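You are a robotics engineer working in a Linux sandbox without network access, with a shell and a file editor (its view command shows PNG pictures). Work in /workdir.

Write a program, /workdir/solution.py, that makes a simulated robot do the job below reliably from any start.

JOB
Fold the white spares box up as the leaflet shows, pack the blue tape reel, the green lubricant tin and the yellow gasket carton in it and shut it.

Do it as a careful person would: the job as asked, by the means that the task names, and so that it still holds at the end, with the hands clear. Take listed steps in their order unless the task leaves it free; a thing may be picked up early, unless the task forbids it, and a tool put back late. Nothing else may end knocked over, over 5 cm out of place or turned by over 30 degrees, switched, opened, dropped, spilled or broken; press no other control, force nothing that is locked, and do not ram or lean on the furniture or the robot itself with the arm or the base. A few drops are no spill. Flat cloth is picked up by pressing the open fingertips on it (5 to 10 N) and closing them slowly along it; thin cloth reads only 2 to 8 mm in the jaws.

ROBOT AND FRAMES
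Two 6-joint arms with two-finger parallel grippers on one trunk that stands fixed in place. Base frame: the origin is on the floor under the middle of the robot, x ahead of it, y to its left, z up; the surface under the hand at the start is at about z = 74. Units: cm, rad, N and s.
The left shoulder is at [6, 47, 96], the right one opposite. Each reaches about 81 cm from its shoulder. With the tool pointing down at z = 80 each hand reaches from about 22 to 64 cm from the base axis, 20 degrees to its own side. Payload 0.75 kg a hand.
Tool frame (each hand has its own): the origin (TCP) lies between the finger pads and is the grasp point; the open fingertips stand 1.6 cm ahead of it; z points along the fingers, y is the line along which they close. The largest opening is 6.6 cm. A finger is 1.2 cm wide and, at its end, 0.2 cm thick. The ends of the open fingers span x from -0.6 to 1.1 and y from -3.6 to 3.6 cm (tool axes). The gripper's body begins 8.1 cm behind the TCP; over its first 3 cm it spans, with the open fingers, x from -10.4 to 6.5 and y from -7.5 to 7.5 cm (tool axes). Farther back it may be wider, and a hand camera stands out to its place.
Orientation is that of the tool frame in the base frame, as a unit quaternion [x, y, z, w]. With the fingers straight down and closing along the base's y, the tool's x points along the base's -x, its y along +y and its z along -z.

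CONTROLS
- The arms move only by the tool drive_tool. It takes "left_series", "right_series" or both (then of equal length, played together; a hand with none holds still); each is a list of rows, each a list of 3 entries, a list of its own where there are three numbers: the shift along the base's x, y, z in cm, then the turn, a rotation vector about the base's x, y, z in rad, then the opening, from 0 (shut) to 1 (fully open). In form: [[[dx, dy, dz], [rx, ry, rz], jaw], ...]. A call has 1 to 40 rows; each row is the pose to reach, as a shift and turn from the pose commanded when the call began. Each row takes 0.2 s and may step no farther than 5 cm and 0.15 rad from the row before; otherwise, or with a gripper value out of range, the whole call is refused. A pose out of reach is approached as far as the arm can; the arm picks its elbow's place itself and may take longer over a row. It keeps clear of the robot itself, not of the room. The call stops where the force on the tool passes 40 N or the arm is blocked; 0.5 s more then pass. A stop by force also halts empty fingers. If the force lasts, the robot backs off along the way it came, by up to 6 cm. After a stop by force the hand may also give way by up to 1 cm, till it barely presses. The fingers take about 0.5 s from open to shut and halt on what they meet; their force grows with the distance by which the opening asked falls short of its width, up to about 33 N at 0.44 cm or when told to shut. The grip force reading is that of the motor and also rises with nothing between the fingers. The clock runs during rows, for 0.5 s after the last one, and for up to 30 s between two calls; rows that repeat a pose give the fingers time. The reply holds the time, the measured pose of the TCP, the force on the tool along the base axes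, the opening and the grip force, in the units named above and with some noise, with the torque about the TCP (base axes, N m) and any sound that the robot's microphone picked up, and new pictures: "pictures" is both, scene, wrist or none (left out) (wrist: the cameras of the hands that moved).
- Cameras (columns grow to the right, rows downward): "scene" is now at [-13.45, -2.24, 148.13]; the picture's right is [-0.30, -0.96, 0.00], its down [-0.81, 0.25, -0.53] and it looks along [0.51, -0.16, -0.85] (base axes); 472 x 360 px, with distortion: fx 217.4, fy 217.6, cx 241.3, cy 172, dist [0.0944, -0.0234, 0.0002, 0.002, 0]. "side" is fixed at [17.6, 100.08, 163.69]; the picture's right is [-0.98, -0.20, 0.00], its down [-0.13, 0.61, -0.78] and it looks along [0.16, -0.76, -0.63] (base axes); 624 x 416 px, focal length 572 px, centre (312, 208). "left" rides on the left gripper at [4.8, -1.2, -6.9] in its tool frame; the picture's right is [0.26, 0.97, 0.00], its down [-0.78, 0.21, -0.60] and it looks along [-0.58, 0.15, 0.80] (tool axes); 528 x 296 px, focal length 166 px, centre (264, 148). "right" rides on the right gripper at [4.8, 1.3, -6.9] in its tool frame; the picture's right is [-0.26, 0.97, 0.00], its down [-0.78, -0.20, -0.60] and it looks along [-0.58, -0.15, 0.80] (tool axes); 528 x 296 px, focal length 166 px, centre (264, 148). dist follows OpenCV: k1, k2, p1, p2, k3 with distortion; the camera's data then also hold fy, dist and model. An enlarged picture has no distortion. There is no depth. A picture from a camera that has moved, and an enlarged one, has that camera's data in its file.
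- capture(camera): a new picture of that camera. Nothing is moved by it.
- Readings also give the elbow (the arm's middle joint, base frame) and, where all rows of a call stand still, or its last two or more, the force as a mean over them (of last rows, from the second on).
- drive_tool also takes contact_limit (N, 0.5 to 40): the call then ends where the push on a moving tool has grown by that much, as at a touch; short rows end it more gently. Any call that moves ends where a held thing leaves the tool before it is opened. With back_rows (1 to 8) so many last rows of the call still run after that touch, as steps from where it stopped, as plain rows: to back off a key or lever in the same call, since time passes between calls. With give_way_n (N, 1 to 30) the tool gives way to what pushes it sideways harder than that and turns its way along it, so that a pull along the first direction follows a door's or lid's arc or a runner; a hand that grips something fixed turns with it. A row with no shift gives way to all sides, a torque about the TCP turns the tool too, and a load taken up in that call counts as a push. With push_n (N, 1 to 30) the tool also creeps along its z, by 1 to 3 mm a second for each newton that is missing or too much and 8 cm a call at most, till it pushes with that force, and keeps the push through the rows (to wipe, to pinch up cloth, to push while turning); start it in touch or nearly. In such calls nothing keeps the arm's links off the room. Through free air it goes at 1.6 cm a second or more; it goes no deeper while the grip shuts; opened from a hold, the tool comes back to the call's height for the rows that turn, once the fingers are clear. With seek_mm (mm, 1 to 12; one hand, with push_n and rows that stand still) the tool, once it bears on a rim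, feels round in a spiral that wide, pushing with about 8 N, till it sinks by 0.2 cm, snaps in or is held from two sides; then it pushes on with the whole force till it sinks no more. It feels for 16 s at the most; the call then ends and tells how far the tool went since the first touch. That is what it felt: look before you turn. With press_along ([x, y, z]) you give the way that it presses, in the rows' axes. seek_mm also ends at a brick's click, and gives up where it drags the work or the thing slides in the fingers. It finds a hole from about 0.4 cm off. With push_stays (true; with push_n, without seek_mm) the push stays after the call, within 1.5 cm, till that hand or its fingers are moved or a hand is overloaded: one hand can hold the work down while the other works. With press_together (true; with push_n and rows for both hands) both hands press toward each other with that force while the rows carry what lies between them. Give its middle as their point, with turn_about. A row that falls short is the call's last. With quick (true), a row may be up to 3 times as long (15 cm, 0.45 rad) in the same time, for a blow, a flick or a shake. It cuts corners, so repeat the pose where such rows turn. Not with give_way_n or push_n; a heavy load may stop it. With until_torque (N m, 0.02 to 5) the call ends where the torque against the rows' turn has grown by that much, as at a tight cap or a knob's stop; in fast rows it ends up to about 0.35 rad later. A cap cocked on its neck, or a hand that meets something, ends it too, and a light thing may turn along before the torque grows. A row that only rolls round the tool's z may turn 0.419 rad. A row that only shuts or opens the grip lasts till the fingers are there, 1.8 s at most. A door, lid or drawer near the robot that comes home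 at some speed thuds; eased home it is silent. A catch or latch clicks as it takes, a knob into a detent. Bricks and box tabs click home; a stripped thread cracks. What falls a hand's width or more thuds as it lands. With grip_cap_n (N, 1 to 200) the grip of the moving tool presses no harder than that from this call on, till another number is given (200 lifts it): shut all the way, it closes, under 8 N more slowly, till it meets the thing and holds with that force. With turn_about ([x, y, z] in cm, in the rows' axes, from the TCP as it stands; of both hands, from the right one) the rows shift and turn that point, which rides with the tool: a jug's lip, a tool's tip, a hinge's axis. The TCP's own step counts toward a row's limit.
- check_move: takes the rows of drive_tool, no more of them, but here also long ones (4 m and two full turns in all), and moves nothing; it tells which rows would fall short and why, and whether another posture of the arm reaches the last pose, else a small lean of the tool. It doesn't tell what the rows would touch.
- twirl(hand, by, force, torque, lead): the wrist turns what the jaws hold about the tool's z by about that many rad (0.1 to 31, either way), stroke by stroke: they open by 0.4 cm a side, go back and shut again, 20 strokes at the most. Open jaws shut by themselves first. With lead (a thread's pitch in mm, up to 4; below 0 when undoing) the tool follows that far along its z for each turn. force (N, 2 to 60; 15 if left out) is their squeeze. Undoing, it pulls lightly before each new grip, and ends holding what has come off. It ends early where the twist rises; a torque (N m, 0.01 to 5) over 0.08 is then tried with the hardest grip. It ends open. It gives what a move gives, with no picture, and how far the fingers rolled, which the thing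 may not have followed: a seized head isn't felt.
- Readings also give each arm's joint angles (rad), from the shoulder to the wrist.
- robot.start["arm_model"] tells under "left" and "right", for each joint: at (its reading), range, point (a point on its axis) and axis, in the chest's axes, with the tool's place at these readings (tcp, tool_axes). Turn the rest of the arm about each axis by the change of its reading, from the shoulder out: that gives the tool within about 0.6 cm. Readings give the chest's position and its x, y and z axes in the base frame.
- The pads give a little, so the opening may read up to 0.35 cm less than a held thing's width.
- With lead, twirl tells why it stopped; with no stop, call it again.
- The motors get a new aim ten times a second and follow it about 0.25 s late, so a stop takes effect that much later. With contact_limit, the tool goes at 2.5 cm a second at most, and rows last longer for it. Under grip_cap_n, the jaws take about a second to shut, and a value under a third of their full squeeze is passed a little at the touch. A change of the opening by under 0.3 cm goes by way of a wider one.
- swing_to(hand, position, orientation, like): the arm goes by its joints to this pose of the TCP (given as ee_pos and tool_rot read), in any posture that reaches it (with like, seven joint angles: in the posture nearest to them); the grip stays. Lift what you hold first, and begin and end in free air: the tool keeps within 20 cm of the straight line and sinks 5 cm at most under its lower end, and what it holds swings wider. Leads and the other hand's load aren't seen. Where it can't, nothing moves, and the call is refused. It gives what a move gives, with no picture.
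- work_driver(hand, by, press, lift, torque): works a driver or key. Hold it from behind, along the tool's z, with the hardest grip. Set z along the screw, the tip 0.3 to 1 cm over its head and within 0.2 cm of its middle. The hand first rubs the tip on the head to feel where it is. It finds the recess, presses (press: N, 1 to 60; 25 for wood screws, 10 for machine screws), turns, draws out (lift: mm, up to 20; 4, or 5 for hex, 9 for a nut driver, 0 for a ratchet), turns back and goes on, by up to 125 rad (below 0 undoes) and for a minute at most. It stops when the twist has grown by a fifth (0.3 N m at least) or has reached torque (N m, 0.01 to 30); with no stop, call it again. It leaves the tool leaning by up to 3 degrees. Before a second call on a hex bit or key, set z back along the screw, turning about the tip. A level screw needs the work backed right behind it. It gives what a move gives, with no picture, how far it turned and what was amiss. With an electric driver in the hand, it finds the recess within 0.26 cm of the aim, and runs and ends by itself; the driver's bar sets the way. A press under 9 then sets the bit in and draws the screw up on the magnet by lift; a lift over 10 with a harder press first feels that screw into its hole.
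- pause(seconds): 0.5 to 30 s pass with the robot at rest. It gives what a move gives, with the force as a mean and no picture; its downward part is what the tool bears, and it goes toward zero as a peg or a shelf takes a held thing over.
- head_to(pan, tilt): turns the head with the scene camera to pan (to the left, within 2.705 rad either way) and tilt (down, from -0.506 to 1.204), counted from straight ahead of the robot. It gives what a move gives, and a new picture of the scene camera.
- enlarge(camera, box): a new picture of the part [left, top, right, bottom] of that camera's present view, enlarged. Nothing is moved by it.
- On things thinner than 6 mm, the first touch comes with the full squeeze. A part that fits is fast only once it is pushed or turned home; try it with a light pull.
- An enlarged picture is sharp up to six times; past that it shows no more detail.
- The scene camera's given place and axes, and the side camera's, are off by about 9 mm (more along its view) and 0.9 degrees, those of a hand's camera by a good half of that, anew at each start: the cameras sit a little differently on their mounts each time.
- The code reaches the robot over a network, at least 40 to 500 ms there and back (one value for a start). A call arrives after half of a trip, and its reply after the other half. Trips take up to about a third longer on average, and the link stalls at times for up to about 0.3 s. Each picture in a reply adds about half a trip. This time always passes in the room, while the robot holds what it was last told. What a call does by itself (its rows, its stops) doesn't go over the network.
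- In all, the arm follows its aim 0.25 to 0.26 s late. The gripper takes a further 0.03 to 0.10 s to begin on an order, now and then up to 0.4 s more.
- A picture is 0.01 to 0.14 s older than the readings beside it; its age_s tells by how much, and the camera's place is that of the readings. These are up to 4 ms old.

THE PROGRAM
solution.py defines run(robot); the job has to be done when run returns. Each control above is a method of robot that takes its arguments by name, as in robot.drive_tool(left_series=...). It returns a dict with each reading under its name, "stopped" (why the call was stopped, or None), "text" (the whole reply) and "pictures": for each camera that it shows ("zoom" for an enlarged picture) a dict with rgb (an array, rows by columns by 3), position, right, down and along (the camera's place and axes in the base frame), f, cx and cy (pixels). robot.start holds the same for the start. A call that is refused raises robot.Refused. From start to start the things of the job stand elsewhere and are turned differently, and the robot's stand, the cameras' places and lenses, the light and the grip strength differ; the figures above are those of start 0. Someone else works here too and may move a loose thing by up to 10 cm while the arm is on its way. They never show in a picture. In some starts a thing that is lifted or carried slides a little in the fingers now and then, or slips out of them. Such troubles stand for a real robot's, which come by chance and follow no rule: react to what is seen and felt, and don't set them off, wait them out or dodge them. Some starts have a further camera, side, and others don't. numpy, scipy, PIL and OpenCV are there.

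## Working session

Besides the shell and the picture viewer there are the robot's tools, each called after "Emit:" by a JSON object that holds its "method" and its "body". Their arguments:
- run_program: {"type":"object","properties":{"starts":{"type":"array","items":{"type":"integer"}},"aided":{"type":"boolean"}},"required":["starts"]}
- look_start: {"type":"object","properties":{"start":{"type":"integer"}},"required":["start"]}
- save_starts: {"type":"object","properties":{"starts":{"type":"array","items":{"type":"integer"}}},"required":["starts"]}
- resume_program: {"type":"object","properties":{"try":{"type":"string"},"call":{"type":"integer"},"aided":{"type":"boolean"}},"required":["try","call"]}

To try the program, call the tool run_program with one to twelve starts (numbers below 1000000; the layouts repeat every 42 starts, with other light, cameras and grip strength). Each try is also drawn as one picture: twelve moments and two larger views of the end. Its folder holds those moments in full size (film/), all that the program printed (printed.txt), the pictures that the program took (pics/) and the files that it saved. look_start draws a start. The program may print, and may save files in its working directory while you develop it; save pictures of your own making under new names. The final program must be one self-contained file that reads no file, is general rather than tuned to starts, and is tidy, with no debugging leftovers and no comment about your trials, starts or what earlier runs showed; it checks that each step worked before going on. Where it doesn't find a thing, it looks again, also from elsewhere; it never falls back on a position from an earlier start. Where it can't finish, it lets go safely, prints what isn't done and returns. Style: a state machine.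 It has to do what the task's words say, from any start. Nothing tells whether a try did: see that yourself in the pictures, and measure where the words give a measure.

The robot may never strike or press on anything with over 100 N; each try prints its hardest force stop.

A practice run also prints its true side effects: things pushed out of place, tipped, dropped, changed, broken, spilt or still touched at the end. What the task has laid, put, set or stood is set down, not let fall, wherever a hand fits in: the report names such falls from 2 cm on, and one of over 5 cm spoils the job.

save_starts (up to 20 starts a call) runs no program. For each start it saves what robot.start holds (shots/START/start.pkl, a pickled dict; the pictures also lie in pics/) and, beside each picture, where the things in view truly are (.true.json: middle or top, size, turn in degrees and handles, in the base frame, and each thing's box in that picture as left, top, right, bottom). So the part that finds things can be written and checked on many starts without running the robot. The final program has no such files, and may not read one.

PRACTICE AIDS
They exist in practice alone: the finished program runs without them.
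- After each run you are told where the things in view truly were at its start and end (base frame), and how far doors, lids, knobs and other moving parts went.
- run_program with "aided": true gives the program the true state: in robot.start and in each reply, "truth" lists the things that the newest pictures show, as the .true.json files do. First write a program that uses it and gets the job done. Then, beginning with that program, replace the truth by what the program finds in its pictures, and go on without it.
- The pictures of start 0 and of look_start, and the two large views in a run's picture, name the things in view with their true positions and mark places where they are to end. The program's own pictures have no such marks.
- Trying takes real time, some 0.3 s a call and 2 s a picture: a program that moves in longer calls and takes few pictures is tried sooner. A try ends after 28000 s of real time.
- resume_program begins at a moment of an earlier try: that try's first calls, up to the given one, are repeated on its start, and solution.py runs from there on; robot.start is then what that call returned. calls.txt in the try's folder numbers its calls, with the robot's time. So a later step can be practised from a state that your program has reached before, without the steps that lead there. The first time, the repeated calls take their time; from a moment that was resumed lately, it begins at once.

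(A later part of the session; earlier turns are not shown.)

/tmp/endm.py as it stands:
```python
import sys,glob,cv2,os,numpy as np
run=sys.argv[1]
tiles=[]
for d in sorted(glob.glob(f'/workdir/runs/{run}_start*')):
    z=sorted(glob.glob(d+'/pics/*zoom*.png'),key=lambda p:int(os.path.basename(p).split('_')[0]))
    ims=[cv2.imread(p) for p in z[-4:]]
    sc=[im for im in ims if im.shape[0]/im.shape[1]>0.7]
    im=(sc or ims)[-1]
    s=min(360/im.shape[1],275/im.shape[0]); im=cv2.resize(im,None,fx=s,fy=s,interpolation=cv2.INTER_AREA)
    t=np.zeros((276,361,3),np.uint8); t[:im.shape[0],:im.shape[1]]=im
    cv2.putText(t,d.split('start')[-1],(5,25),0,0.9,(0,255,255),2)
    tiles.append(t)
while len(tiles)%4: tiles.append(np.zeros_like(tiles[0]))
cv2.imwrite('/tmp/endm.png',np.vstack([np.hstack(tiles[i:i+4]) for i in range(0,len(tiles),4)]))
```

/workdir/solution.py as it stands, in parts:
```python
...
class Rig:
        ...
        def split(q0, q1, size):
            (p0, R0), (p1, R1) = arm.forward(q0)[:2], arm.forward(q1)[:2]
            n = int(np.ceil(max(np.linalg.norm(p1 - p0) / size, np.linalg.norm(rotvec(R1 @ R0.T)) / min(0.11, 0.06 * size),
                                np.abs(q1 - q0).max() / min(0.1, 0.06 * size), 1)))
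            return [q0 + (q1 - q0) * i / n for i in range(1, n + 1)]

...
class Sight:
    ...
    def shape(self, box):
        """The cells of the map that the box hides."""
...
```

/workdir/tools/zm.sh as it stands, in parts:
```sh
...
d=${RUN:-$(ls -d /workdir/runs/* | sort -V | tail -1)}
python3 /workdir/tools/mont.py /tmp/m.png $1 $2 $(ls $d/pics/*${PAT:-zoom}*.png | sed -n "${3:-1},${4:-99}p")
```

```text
truly, at the start (base frame, cm): white spares box middle [40.0, 14.1, 74.1], turned -61.0 degrees; blue tape reel middle [34.7, -14.5, 74.8], turned 7.0 degrees; white spares box inside top [40.1, 14.2, 74.3], turned -61.0 degrees; green lubricant tin middle [55.7, 0.9, 74.9], turned -40.0 degrees; yellow gasket carton middle [43.7, -8.1, 74.9], turned 113.0 degrees; white spares box left side middle [34.4, 24.0, 74.1], turned to 0.0 degrees (shut 90.0, open 0.0); white spares box left back ear middle [41.4, 27.9, 74.1], turned to 0.0 degrees (shut 90.0, open 0.0); white spares box left front ear middle [27.2, 19.9, 74.1], turned to -0.0 degrees (shut 90.0, open 0.0); white spares box back wall middle [47.0, 18.1, 74.1], turned to -0.0 degrees (shut 90.0, open 0.0); white spares box front wall middle [32.9, 10.2, 74.1], turned to -0.0 degrees (shut 90.0, open 0.0); white spares box wall top middle [30.8, 8.9, 74.1], turned to -0.0 degrees (shut 90.0, open 0.0); white spares box inner wall middle [28.6, 7.7, 74.1], turned to 0.0 degrees (shut 90.0, open 0.0); black thumb knob middle [37.8, 36.8, 74.9], turned -90.0 degrees; black diffuser middle [36.1, -29.2, 75.2], turned -90.0 degrees; blue valve cap middle [45.0, 36.8, 75.7], turned -90.0 degrees; white spares box left lid wing middle [48.8, 30.9, 74.1], turned to 0.0 degrees (shut 90.0, open 0.0)
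truly, at the end (base frame, cm): white spares box middle [35.4, 2.7, 74.1], turned -8.0 degrees; blue tape reel middle [30.4, 3.0, 75.1], turned -59.0 degrees; white spares box inside top [35.4, 2.8, 74.3], turned -8.0 degrees; green lubricant tin middle [34.6, 5.8, 75.1], turned -60.0 degrees; yellow gasket carton middle [39.3, 1.4, 75.2], turned 174.0 degrees; clamp bridge middle [30.8, 40.0, 74.7], turned 0.0 degrees; black diffuser middle [36.1, -29.2, 75.2], turned -90.0 degrees; black thumb knob middle [37.8, 36.8, 74.9], turned -90.0 degrees; black diffuser middle [27.3, -29.2, 75.2], turned -90.0 degrees; clamp bridge middle [25.3, 40.0, 74.7], turned 0.0 degrees; black thumb knob middle [37.8, 43.2, 74.9], turned -90.0 degrees; cream impeller middle [36.1, -38.0, 75.0], turned -73.0 degrees; cream impeller middle [27.3, -38.0, 75.0], turned -90.0 degrees; blue valve cap middle [45.0, 36.8, 75.7], turned -90.0 degrees; blue valve cap middle [45.0, 43.2, 75.7], turned -90.0 degrees; black diffuser middle [44.9, -29.2, 75.2], turned -90.0 degrees
truly, parts that move: white spares box left side turns from 90 (shut) to 0 (open) degrees: 0 at the start, -0.1 to 159.3 on the way, 89.2 at the end; white spares box left back ear turns from 90 (shut) to 0 (open) degrees: 0 at the start, -74.1 to 157.8 on the way, 89.3 at the end; white spares box left front ear turns from 90 (shut) to 0 (open) degrees: -0 at the start, -74.1 to 157.2 on the way, 89.5 at the end; white spares box back wall turns from 90 (shut) to 0 (open) degrees: -0 at the start, -0.2 to 90.6 on the way, 87.1 at the end; white spares box front wall turns from 90 (shut) to 0 (open) degrees: -0 at the start, -0.3 to 91.2 on the way, 89.3 at the end; white spares box wall top turns from 90 (shut) to 0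 (open) degrees: -0 at the start, -0 to 97.6 on the way, 87.4 at the end; white spares box inner wall turns from 90 (shut) to 0 (open) degrees: 0 at the start, -0.5 to 107.1 on the way, 91.7 at the end; white spares box left lid wing turns from 90 (shut) to 0 (open) degrees: 0 at the start, -0.3 to 163.6 on the way, 94.4 at the end
The box is folded, packed and shut.

start 247: the program ran to its end; ended at 2009 s after 1089 calls; force stops 0; side effects: none; picture: runs/117_start247/film.png
truly, at the start (base frame, cm): white spares box middle [37.7, 15.0, 74.1], turned -103.0 degrees; blue tape reel middle [43.0, -5.5, 74.8], turned -3.0 degrees; white spares box inside top [37.9, 14.9, 74.3], turned -103.0 degrees; green lubricant tin middle [54.4, -5.9, 74.9], turned 70.0 degrees; yellow gasket carton middle [35.0, -5.0, 74.9], turned -55.0 degrees; white spares box left side middle [40.2, 26.0, 74.1], turned to 0.0 degrees (shut 90.0, open 0.0); white spares box left front ear middle [32.1, 27.8, 74.1], turned to -0.0 degrees (shut 90.0, open 0.0); white spares box front wall middle [29.8, 16.7, 74.1], turned to -0.0 degrees (shut 90.0, open 0.0); white spares box wall top middle [27.4, 17.2, 74.1], turned to -0.0 degrees (shut 90.0, open 0.0); white spares box inner wall middle [25.0, 17.8, 74.1], turned to 0.0 degrees (shut 90.0, open 0.0); black thumb knob middle [37.8, 36.8, 74.9], turned -90.0 degrees; white spares box left back ear middle [48.0, 24.2, 74.1], turned to 0.0 degrees (shut 90.0, open 0.0); blue valve cap middle [45.0, 36.8, 75.7], turned -90.0 degrees; white spares box back wall middle [45.6, 13.2, 74.1], turned to -0.0 degrees (shut 90.0, open 0.0); clamp bridge middle [30.8, 40.0, 74.7], turned 0.0 degrees; white spares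 box right front ear middle [27.2, 5.7, 74.1], turned to -0.0 degrees (shut 90.0, open 0.0)
truly, at the end (base frame, cm): white spares box middle [34.7, 0.3, 74.1], turned -10.0 degrees; blue tape reel middle [30.2, 0.7, 75.1], turned -22.0 degrees; white spares box inside top [34.7, 0.5, 74.3], turned -10.0 degrees; green lubricant tin middle [34.8, 2.8, 75.1], turned 149.0 degrees; yellow gasket carton middle [38.9, -1.5, 75.2], turned -8.0 degrees; clamp bridge middle [30.8, 40.0, 74.7], turned 0.0 degrees; black thumb knob middle [37.8, 36.8, 74.9], turned -90.0 degrees; black thumb knob middle [37.8, 43.2, 74.9], turned -90.0 degrees; black diffuser middle [27.3, -29.2, 75.2], turned -90.0 degrees; black diffuser middle [36.1, -29.2, 75.2], turned -90.0 degrees; clamp bridge middle [25.3, 40.0, 74.7], turned 0.0 degrees; cream impeller middle [27.3, -38.0, 75.0], turned -90.0 degrees; blue valve cap middle [45.0, 36.8, 75.7], turned -90.0 degrees; cream impeller middle [36.1, -38.0, 75.0], turned -73.0 degrees; blue valve cap middle [45.0, 43.2, 75.7], turned -90.0 degrees; black diffuser middle [44.9, -29.2, 75.2], turned -90.0 degrees
truly, parts that move: white spares box left side turns from 90 (shut) to 0 (open) degrees: 0 at the start, 0 to 159.6 on the way, 90.9 at the end; white spares box left front ear turns from 90 (shut) to 0 (open) degrees: -0 at the start, -75 to 157.8 on the way, 89.6 at the end; white spares box front wall turns from 90 (shut) to 0 (open) degrees: -0 at the start, -0.3 to 90.7 on the way, 89.3 at the end; white spares box wall top turns from 90 (shut) to 0 (open) degrees: -0 at the start, -0 to 97.8 on the way, 86.7 at the end; white spares box inner wall turns from 90 (shut) to 0 (open) degrees: 0 at the start, -0.6 to 106.3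 on the way, 92.4 at the end; white spares box left back ear turns from 90 (shut) to 0 (open) degrees: 0 at the start, -74.9 to 150.7 on the way, 89.4 at the end; white spares box back wall turns from 90 (shut) to 0 (open) degrees: -0 at the start, -0.3 to 90.6 on the way, 87.1 at the end; white spares box right front ear turns from 90 (shut) to 0 (open) degrees: -0 at the start, -75.5 to 158.2 on the way, 89.5 at the end
The box is folded, packed and shut.

start 210: the program ran to its end; ended at 1800 s after 887 calls; force stops 4, the hardest at 40 N; side effects: none; picture: runs/117_start210/film.png
truly, at the start (base frame, cm): white spares box middle [33.5, 11.3, 74.1], turned -81.0 degrees; blue tape reel middle [42.2, -10.7, 74.8], turned -2.0 degrees; white spares box inside top [33.7, 11.3, 74.3], turned -81.0 degrees; green lubricant tin middle [50.9, -6.8, 74.9], turned -97.0 degrees; yellow gasket carton middle [25.6, -13.5, 74.9], turned 143.0 degrees; white spares box front wall middle [25.5, 10.0, 74.1], turned to -0.0 degrees (shut 90.0, open 0.0); white spares box back wall middle [41.5, 12.6, 74.1], turned to -0.0 degrees (shut 90.0, open 0.0); white spares box left side middle [31.7, 22.5, 74.1], turned to 0.0 degrees (shut 90.0, open 0.0); white spares box wall top middle [23.1, 9.6, 74.1], turned to -0.0 degrees (shut 90.0, open 0.0); white spares box right side middle [35.3, 0.1, 74.1], turned to 0.0 degrees (shut 90.0, open 0.0); white spares box inner wall middle [20.7, 9.2, 74.1], turned to -0.0 degrees (shut 90.0, open 0.0); white spares box left back ear middle [39.6, 23.7, 74.1], turned to 0.0 degrees (shut 90.0, open 0.0); white spares box left front ear middle [23.5, 21.1, 74.1], turned to -0.0 degrees (shut 90.0, open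 0.0); white spares box right front ear middle [27.2, -1.2, 74.1], turned to -0.0 degrees (shut 90.0, open 0.0); white spares box right back ear middle [43.2, 1.5, 74.1], turned to 0.0 degrees (shut 90.0, open 0.0); white spares box lid middle [48.9, 13.8, 74.1], turned to -0.0 degrees (shut 90.0, open 0.0)
truly, at the end (base frame, cm): white spares box middle [35.5, 5.5, 74.1], turned -7.0 degrees; blue tape reel middle [30.4, 5.7, 75.1], turned -10.0 degrees; white spares box inside top [35.5, 5.7, 74.3], turned -7.0 degrees; green lubricant tin middle [35.1, 8.8, 75.1], turned -171.0 degrees; yellow gasket carton middle [39.7, 4.0, 75.2], turned 172.0 degrees; clamp bridge middle [30.8, 40.0, 74.7], turned 0.0 degrees; black thumb knob middle [37.8, 36.8, 74.9], turned -90.0 degrees; clamp bridge middle [25.3, 40.0, 74.7], turned 0.0 degrees; black thumb knob middle [37.8, 43.2, 74.9], turned -90.0 degrees; black diffuser middle [27.3, -29.2, 75.2], turned -90.0 degrees; black diffuser middle [36.1, -29.2, 75.2], turned -90.0 degrees; cream impeller middle [27.3, -38.0, 75.0], turned -90.0 degrees; cream impeller middle [36.1, -38.0, 75.0], turned -73.0 degrees; blue valve cap middle [45.0, 36.8, 75.7], turned -90.0 degrees; blue valve cap middle [45.0, 43.2, 75.7], turned -90.0 degrees; black diffuser middle [44.9, -29.2, 75.2], turned -90.0 degrees
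truly, parts that move: white spares box front wall turns from 90 (shut) to 0 (open) degrees: -0 at the start, -0.3 to 90.7 on the way, 89.3 at the end; white spares box back wall turns from 90 (shut) to 0 (open) degrees: -0 at the start, -0.3 to 91.3 on the way, 87.2 at the end; white spares box left side turns from 90 (shut) to 0 (open) degrees: 0 at the start, 0 to 160.2 on the way, 90 at the end; white spares box wall top turns from 90 (shut) to 0 (open) degrees: -0 at the start, -0 to 97.8 on the way, 89.3 at the end; white spares box right side turns from 90 (shut) to 0 (open) degrees: 0 at the start, -0.1 to 157.8 on the way, 90.8 at the end; white spares box inner wall turns from 90 (shut) to 0 (open) degrees: -0 at the start, -0 to 107.2 on the way, 89.8 at the end; white spares box left back ear turns from 90 (shut) to 0 (open) degrees: 0 at the start, -76.9 to 150.5 on the way, 89.4 at the end; white spares box left front ear turns from 90 (shut) to 0 (open) degrees: -0 at the start, -77 to 158.3 on the way, 89.5 at the end
Could not shut the lid: it took too much force to tuck the flap in
The box is folded, packed and shut.
```

```bash
cd /workdir; cmp solution.py /tmp/final_117.py && echo same; python3 /tmp/endm.py 117; ls runs/117_start240/pics | grep png | sort -n | awk -F_ '$1>520' | tr '\n' ' '
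```

```text
same
531_zoom.png 532_zoom.png 533_zoom.png 546_zoom.png 547_zoom.png 548_zoom.png 561_zoom.png 598_zoom.png 599_zoom.png 600_zoom.png 613_zoom.png 614_zoom.png 615_zoom.png 634_zoom.png 635_zoom.png 636_zoom.png 648_zoom.png 678_zoom.png 679_zoom.png 680_zoom.png 695_zoom.png 696_zoom.png 697_zoom.png 713_zoom.png 714_zoom.png 715_zoom.png 742_zoom.png 743_zoom.png 744_zoom.png 756_zoom.png 792_zoom.png 793_zoom.png 794_zoom.png 829_zoom.png 830_zoom.png 831_zoom.png 843_zoom.png 844_zoom.png 845_zoom.png 860_zoom.png 882_zoom.png 883_zoom.png 884_zoom.png 894_zoom.png 937_zoom.png 938_zoom.png 939_zoom.png 967_zoom.png 968_zoom.png 969_zoom.png 1017_zoom.png 1018_zoom.png 1019_zoom.png 1047_zoom.png 1048_zoom.png 1049_zoom.png 1061_zoom.png 1075_zoom.png 1076_zoom.png 1077_zoom.png 1079_right.png 1096_right.png 1098_zoom.png 1100_right.png 1121_right.png 1124_zoom.png 1126_right.png 1130_zoom.png 1132_right.png 1136_zoom.png 1139_right.png 1156_right.png 1158_zoom.png 1160_right.png 1179_right.png 1181_zoom.png 1195_zoom.png 1197_left.png 1210_left.png 1212_zoom.png 1261_zoom.png 1262_zoom.png 1263_zoom.png 
```

View /tmp/endm.png

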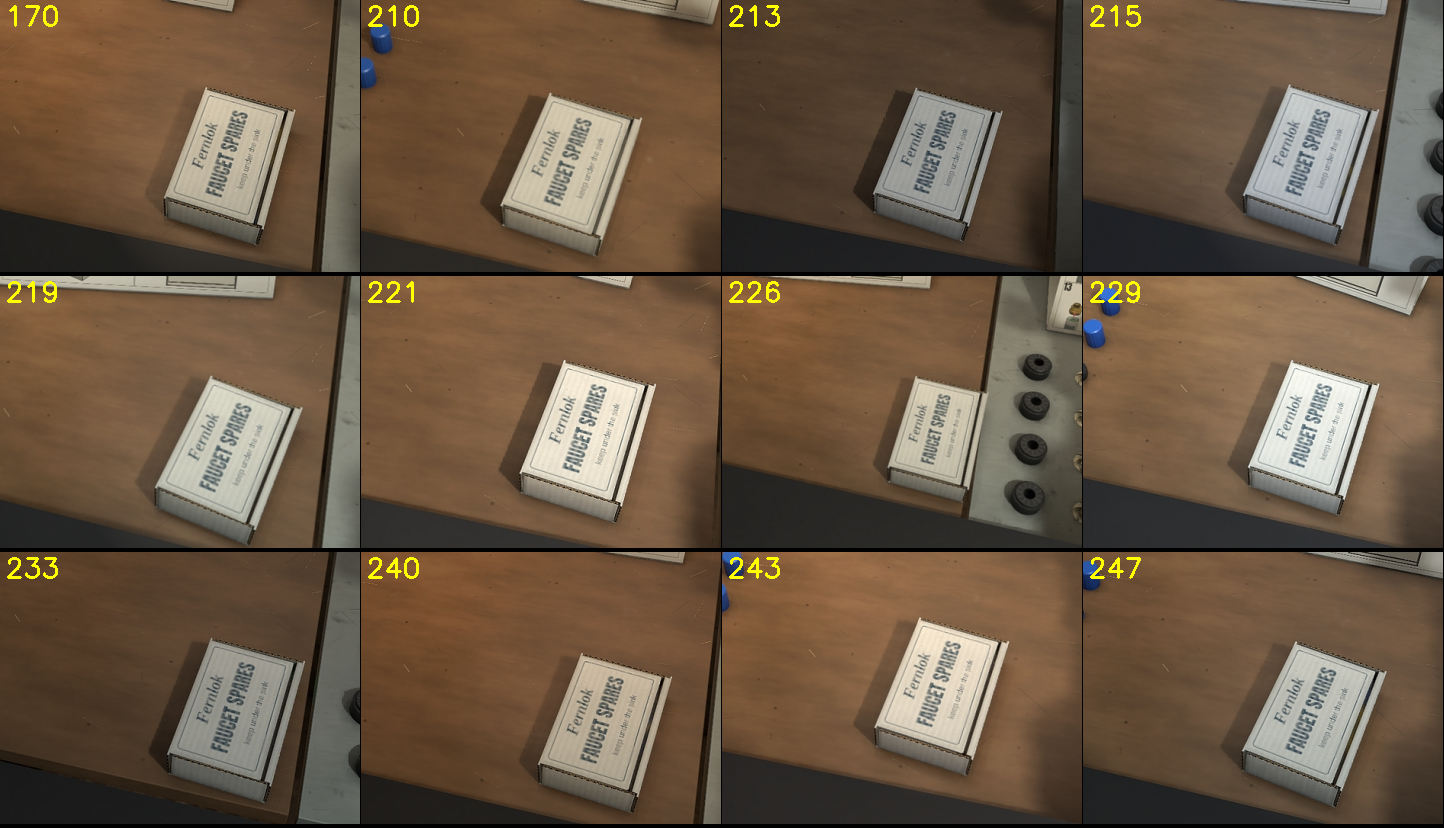

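```bash
cd /workdir/runs; python3 - <<'E'
import cv2,numpy as np,glob,os
def L(r): return sorted(glob.glob(f'117_start{r}/pics/*zoom.png'),key=lambda p:int(os.path.basename(p).split('_')[0]))
F=[f'117_start240/pics/{n}.png' for n in ('1075_zoom','1158_zoom','1179_right','1210_left','1212_zoom')]+[L(247)[-4],L(247)[-3],L(210)[-3],L(233)[-4]]
T=[]
for f in F:
    im=cv2.imread(f)
    if 'zoom' in f: h,w=im.shape[:2]; im=im[int(h*.2):,int(w*.25):]
    s=min(520/im.shape[1],400/im.shape[0]); im=cv2.resize(im,None,fx=s,fy=s,interpolation=cv2.INTER_CUBIC)
    t=np.zeros((401,521,3),np.uint8); t[:im.shape[0],:im.shape[1]]=im; cv2.putText(t,f[9:12]+' '+os.path.basename(f)[:-4],(5,25),0,0.8,(0,255,255),2); T.append(t)
cv2.imwrite('/tmp/m.png',np.vstack([np.hstack(T[i:i+3]) for i in (0,3,6)]))
E
grep -n "ROLLED =" -A2 /workdir/solution.py; grep -n "def seat" -A32 /workdir/solution.py
```

```text
1369:HALF_ROLLED = {'front': 52, 'top': 55, 'inner': 30}
1370:ROLLED = {'front': 89, 'top': 80, 'inner': 99}
1371-SHUT = {'back': 87, 'lid': 92, 'flap': 86}
1372-CREASING, CLOSING = 'crease the front wall', 'shut the lid'
1633:    def seat(self):
1634-        """Presses the top of the rolled front wall down, so that its tabs go into their slots."""
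1635-        return self.press(np.array([0, -5.5, 4.8]), 24, 'press the front wall home', [HALF_ROLLED])
1636-
1637-    def fold_ear(self, name, angle=166):
1638-        """Grips an ear of a standing side from above and twists it round its crease."""
1639-        su, sv = (1 if name[-1] == 'R' else -1), (1 if name[-2] == 'B' else -1)
1640-        side, start = PANELS[name][0], self.box.angles[name]
1641-
1642-        def grasp(wall, ear, finger, tilt):
1643-            F, t = panel_frames({side: wall, name: ear})[name]
1644-            z = F @ [-su * np.cos(tilt), np.sin(tilt), 0]
1645-            return F @ [su * 11.5, sv * (9.45 - 0.25 * sv), CARD / 2] + t, np.c_[np.cross(finger * F[:, 2], z), finger * F[:, 2], z]
1646-
1647-        def stroke(wall, finger, tilt, count):
1648-            first = grasp(self.box.angles[side], start, finger, tilt)
1649-            return ([back_off(first, 5), first] + [grasp(wall, a, finger, tilt) for a in np.linspace(start, angle, count + 1)[1:]]
1650-                    + [grasp(UPRIGHT, angle / 2, finger, tilt)])
1651-
1652-        options = [(4 * tilt ** 2 + abs(wall - 88) / 8, arm, stroke(wall, finger, tilt, 4), (wall, finger, tilt))
1653-                   for arm, wall, finger, tilt in product((self.left, self.right), (76, 82, 88), (1, -1), (0, 0.25, -0.25))]
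1654-        places = [(0.03 * (6 + su * u), np.array([u, v, CARD])) for u in (-su * 5, -su * 2.5, 0) for v in (-3, 0, 3)]
1655-        arm, _, choice, hold = yield from self.pair(options, 2.5, self.holds_on(places), self.box.outline(), 'fold the ' + name)
1656-        other, poses = self.other(arm), stroke(*choice, 12)
1657-        self.outcomes = [{name: 86, side: 87}]
1658-        self.park(arm)
1659-        self.hold(other, *hold, 0 * U)
1660-        self.approach(arm, poses[1], 2.5, poses[0], near=3)
1661-        self.rig.grip(arm, 0, grip_cap_n=200)
1662-        for part in (poses[2:6], poses[6:10], poses[10:-1]):
1663-            self.rig.anchor(arm)
1664-            self.trace(arm, part)
1665-        self.let_set()
```

View /tmp/m.png

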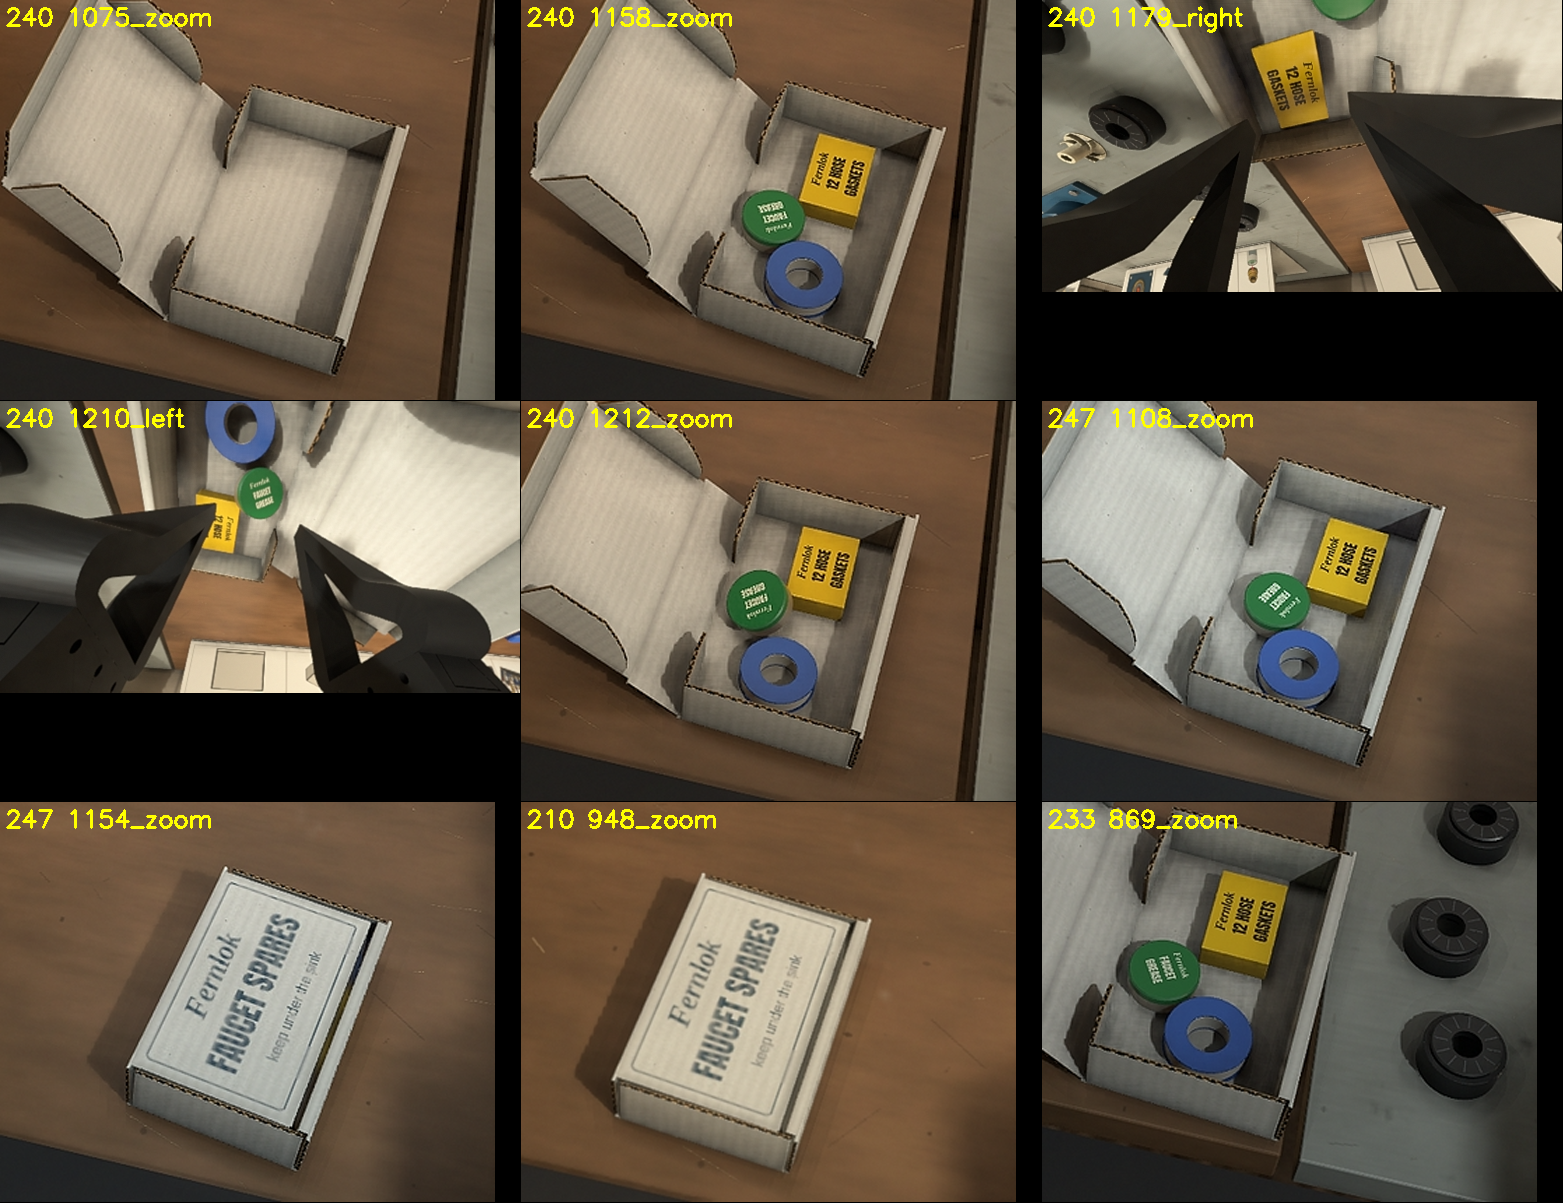

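```bash
cd /workdir/runs; python3 - <<'E'
import cv2,numpy as np,glob,os
def L(r): return sorted(glob.glob(f'117_start{r}/pics/*zoom.png'),key=lambda p:int(os.path.basename(p).split('_')[0]))
T=[]
for r in (247,240,221):
    row=[]
    for f in L(r)[-2:]:
        im=cv2.resize(cv2.imread(f),(704,395),interpolation=cv2.INTER_CUBIC); cv2.putText(im,str(r),(5,25),0,0.8,(0,255,255),2); row.append(im)
    T.append(np.hstack(row))
cv2.imwrite('/tmp/m.png',np.vstack(T))
E
cd /workdir; cmp solution.py runs/117_start210/solution.py && echo "solution.py is the file that was run"; grep -nEi "#dev|open\(|pickle|truth|start [0-9]" solution.py; grep -n "print(" solution.py
```

```text
solution.py is the file that was run
408:    """One arm: its kinematics, what was last commanded, and how its readings differ from the truth."""
2447:            print(f'Could not {STATES[state][0]}: {trouble}')
2455:    print('Not done: ' + '; '.join(left) if left else 'The box is folded, packed and shut.')
```

View /tmp/m.png

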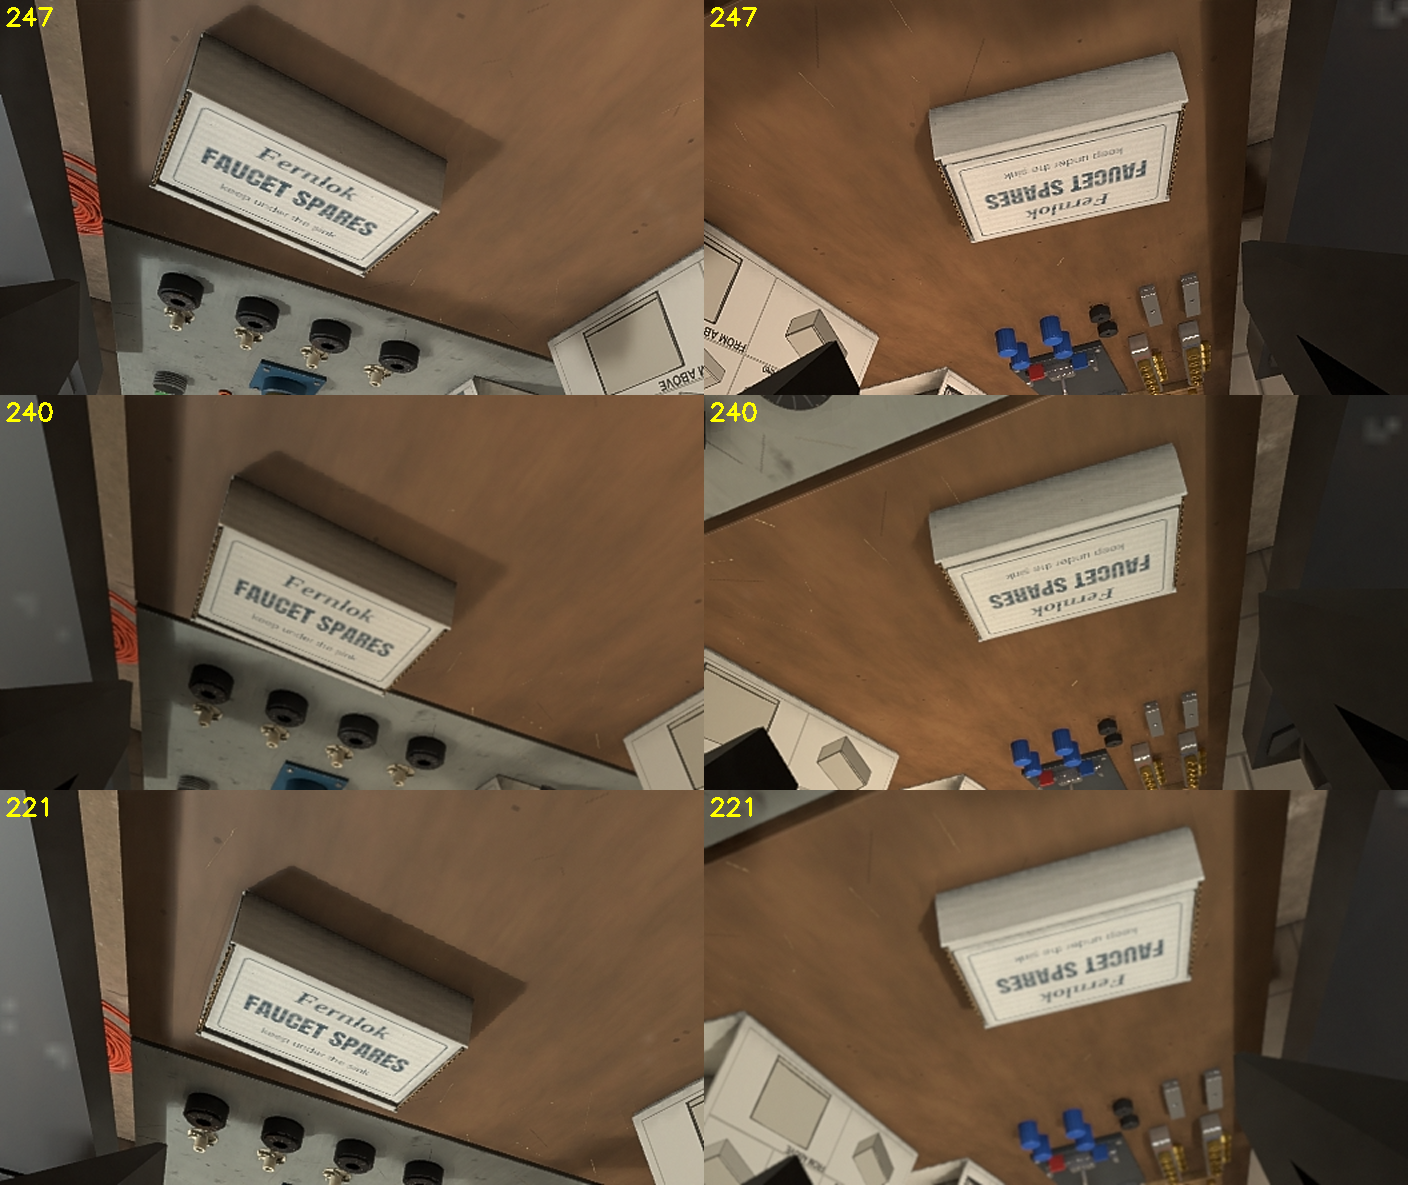

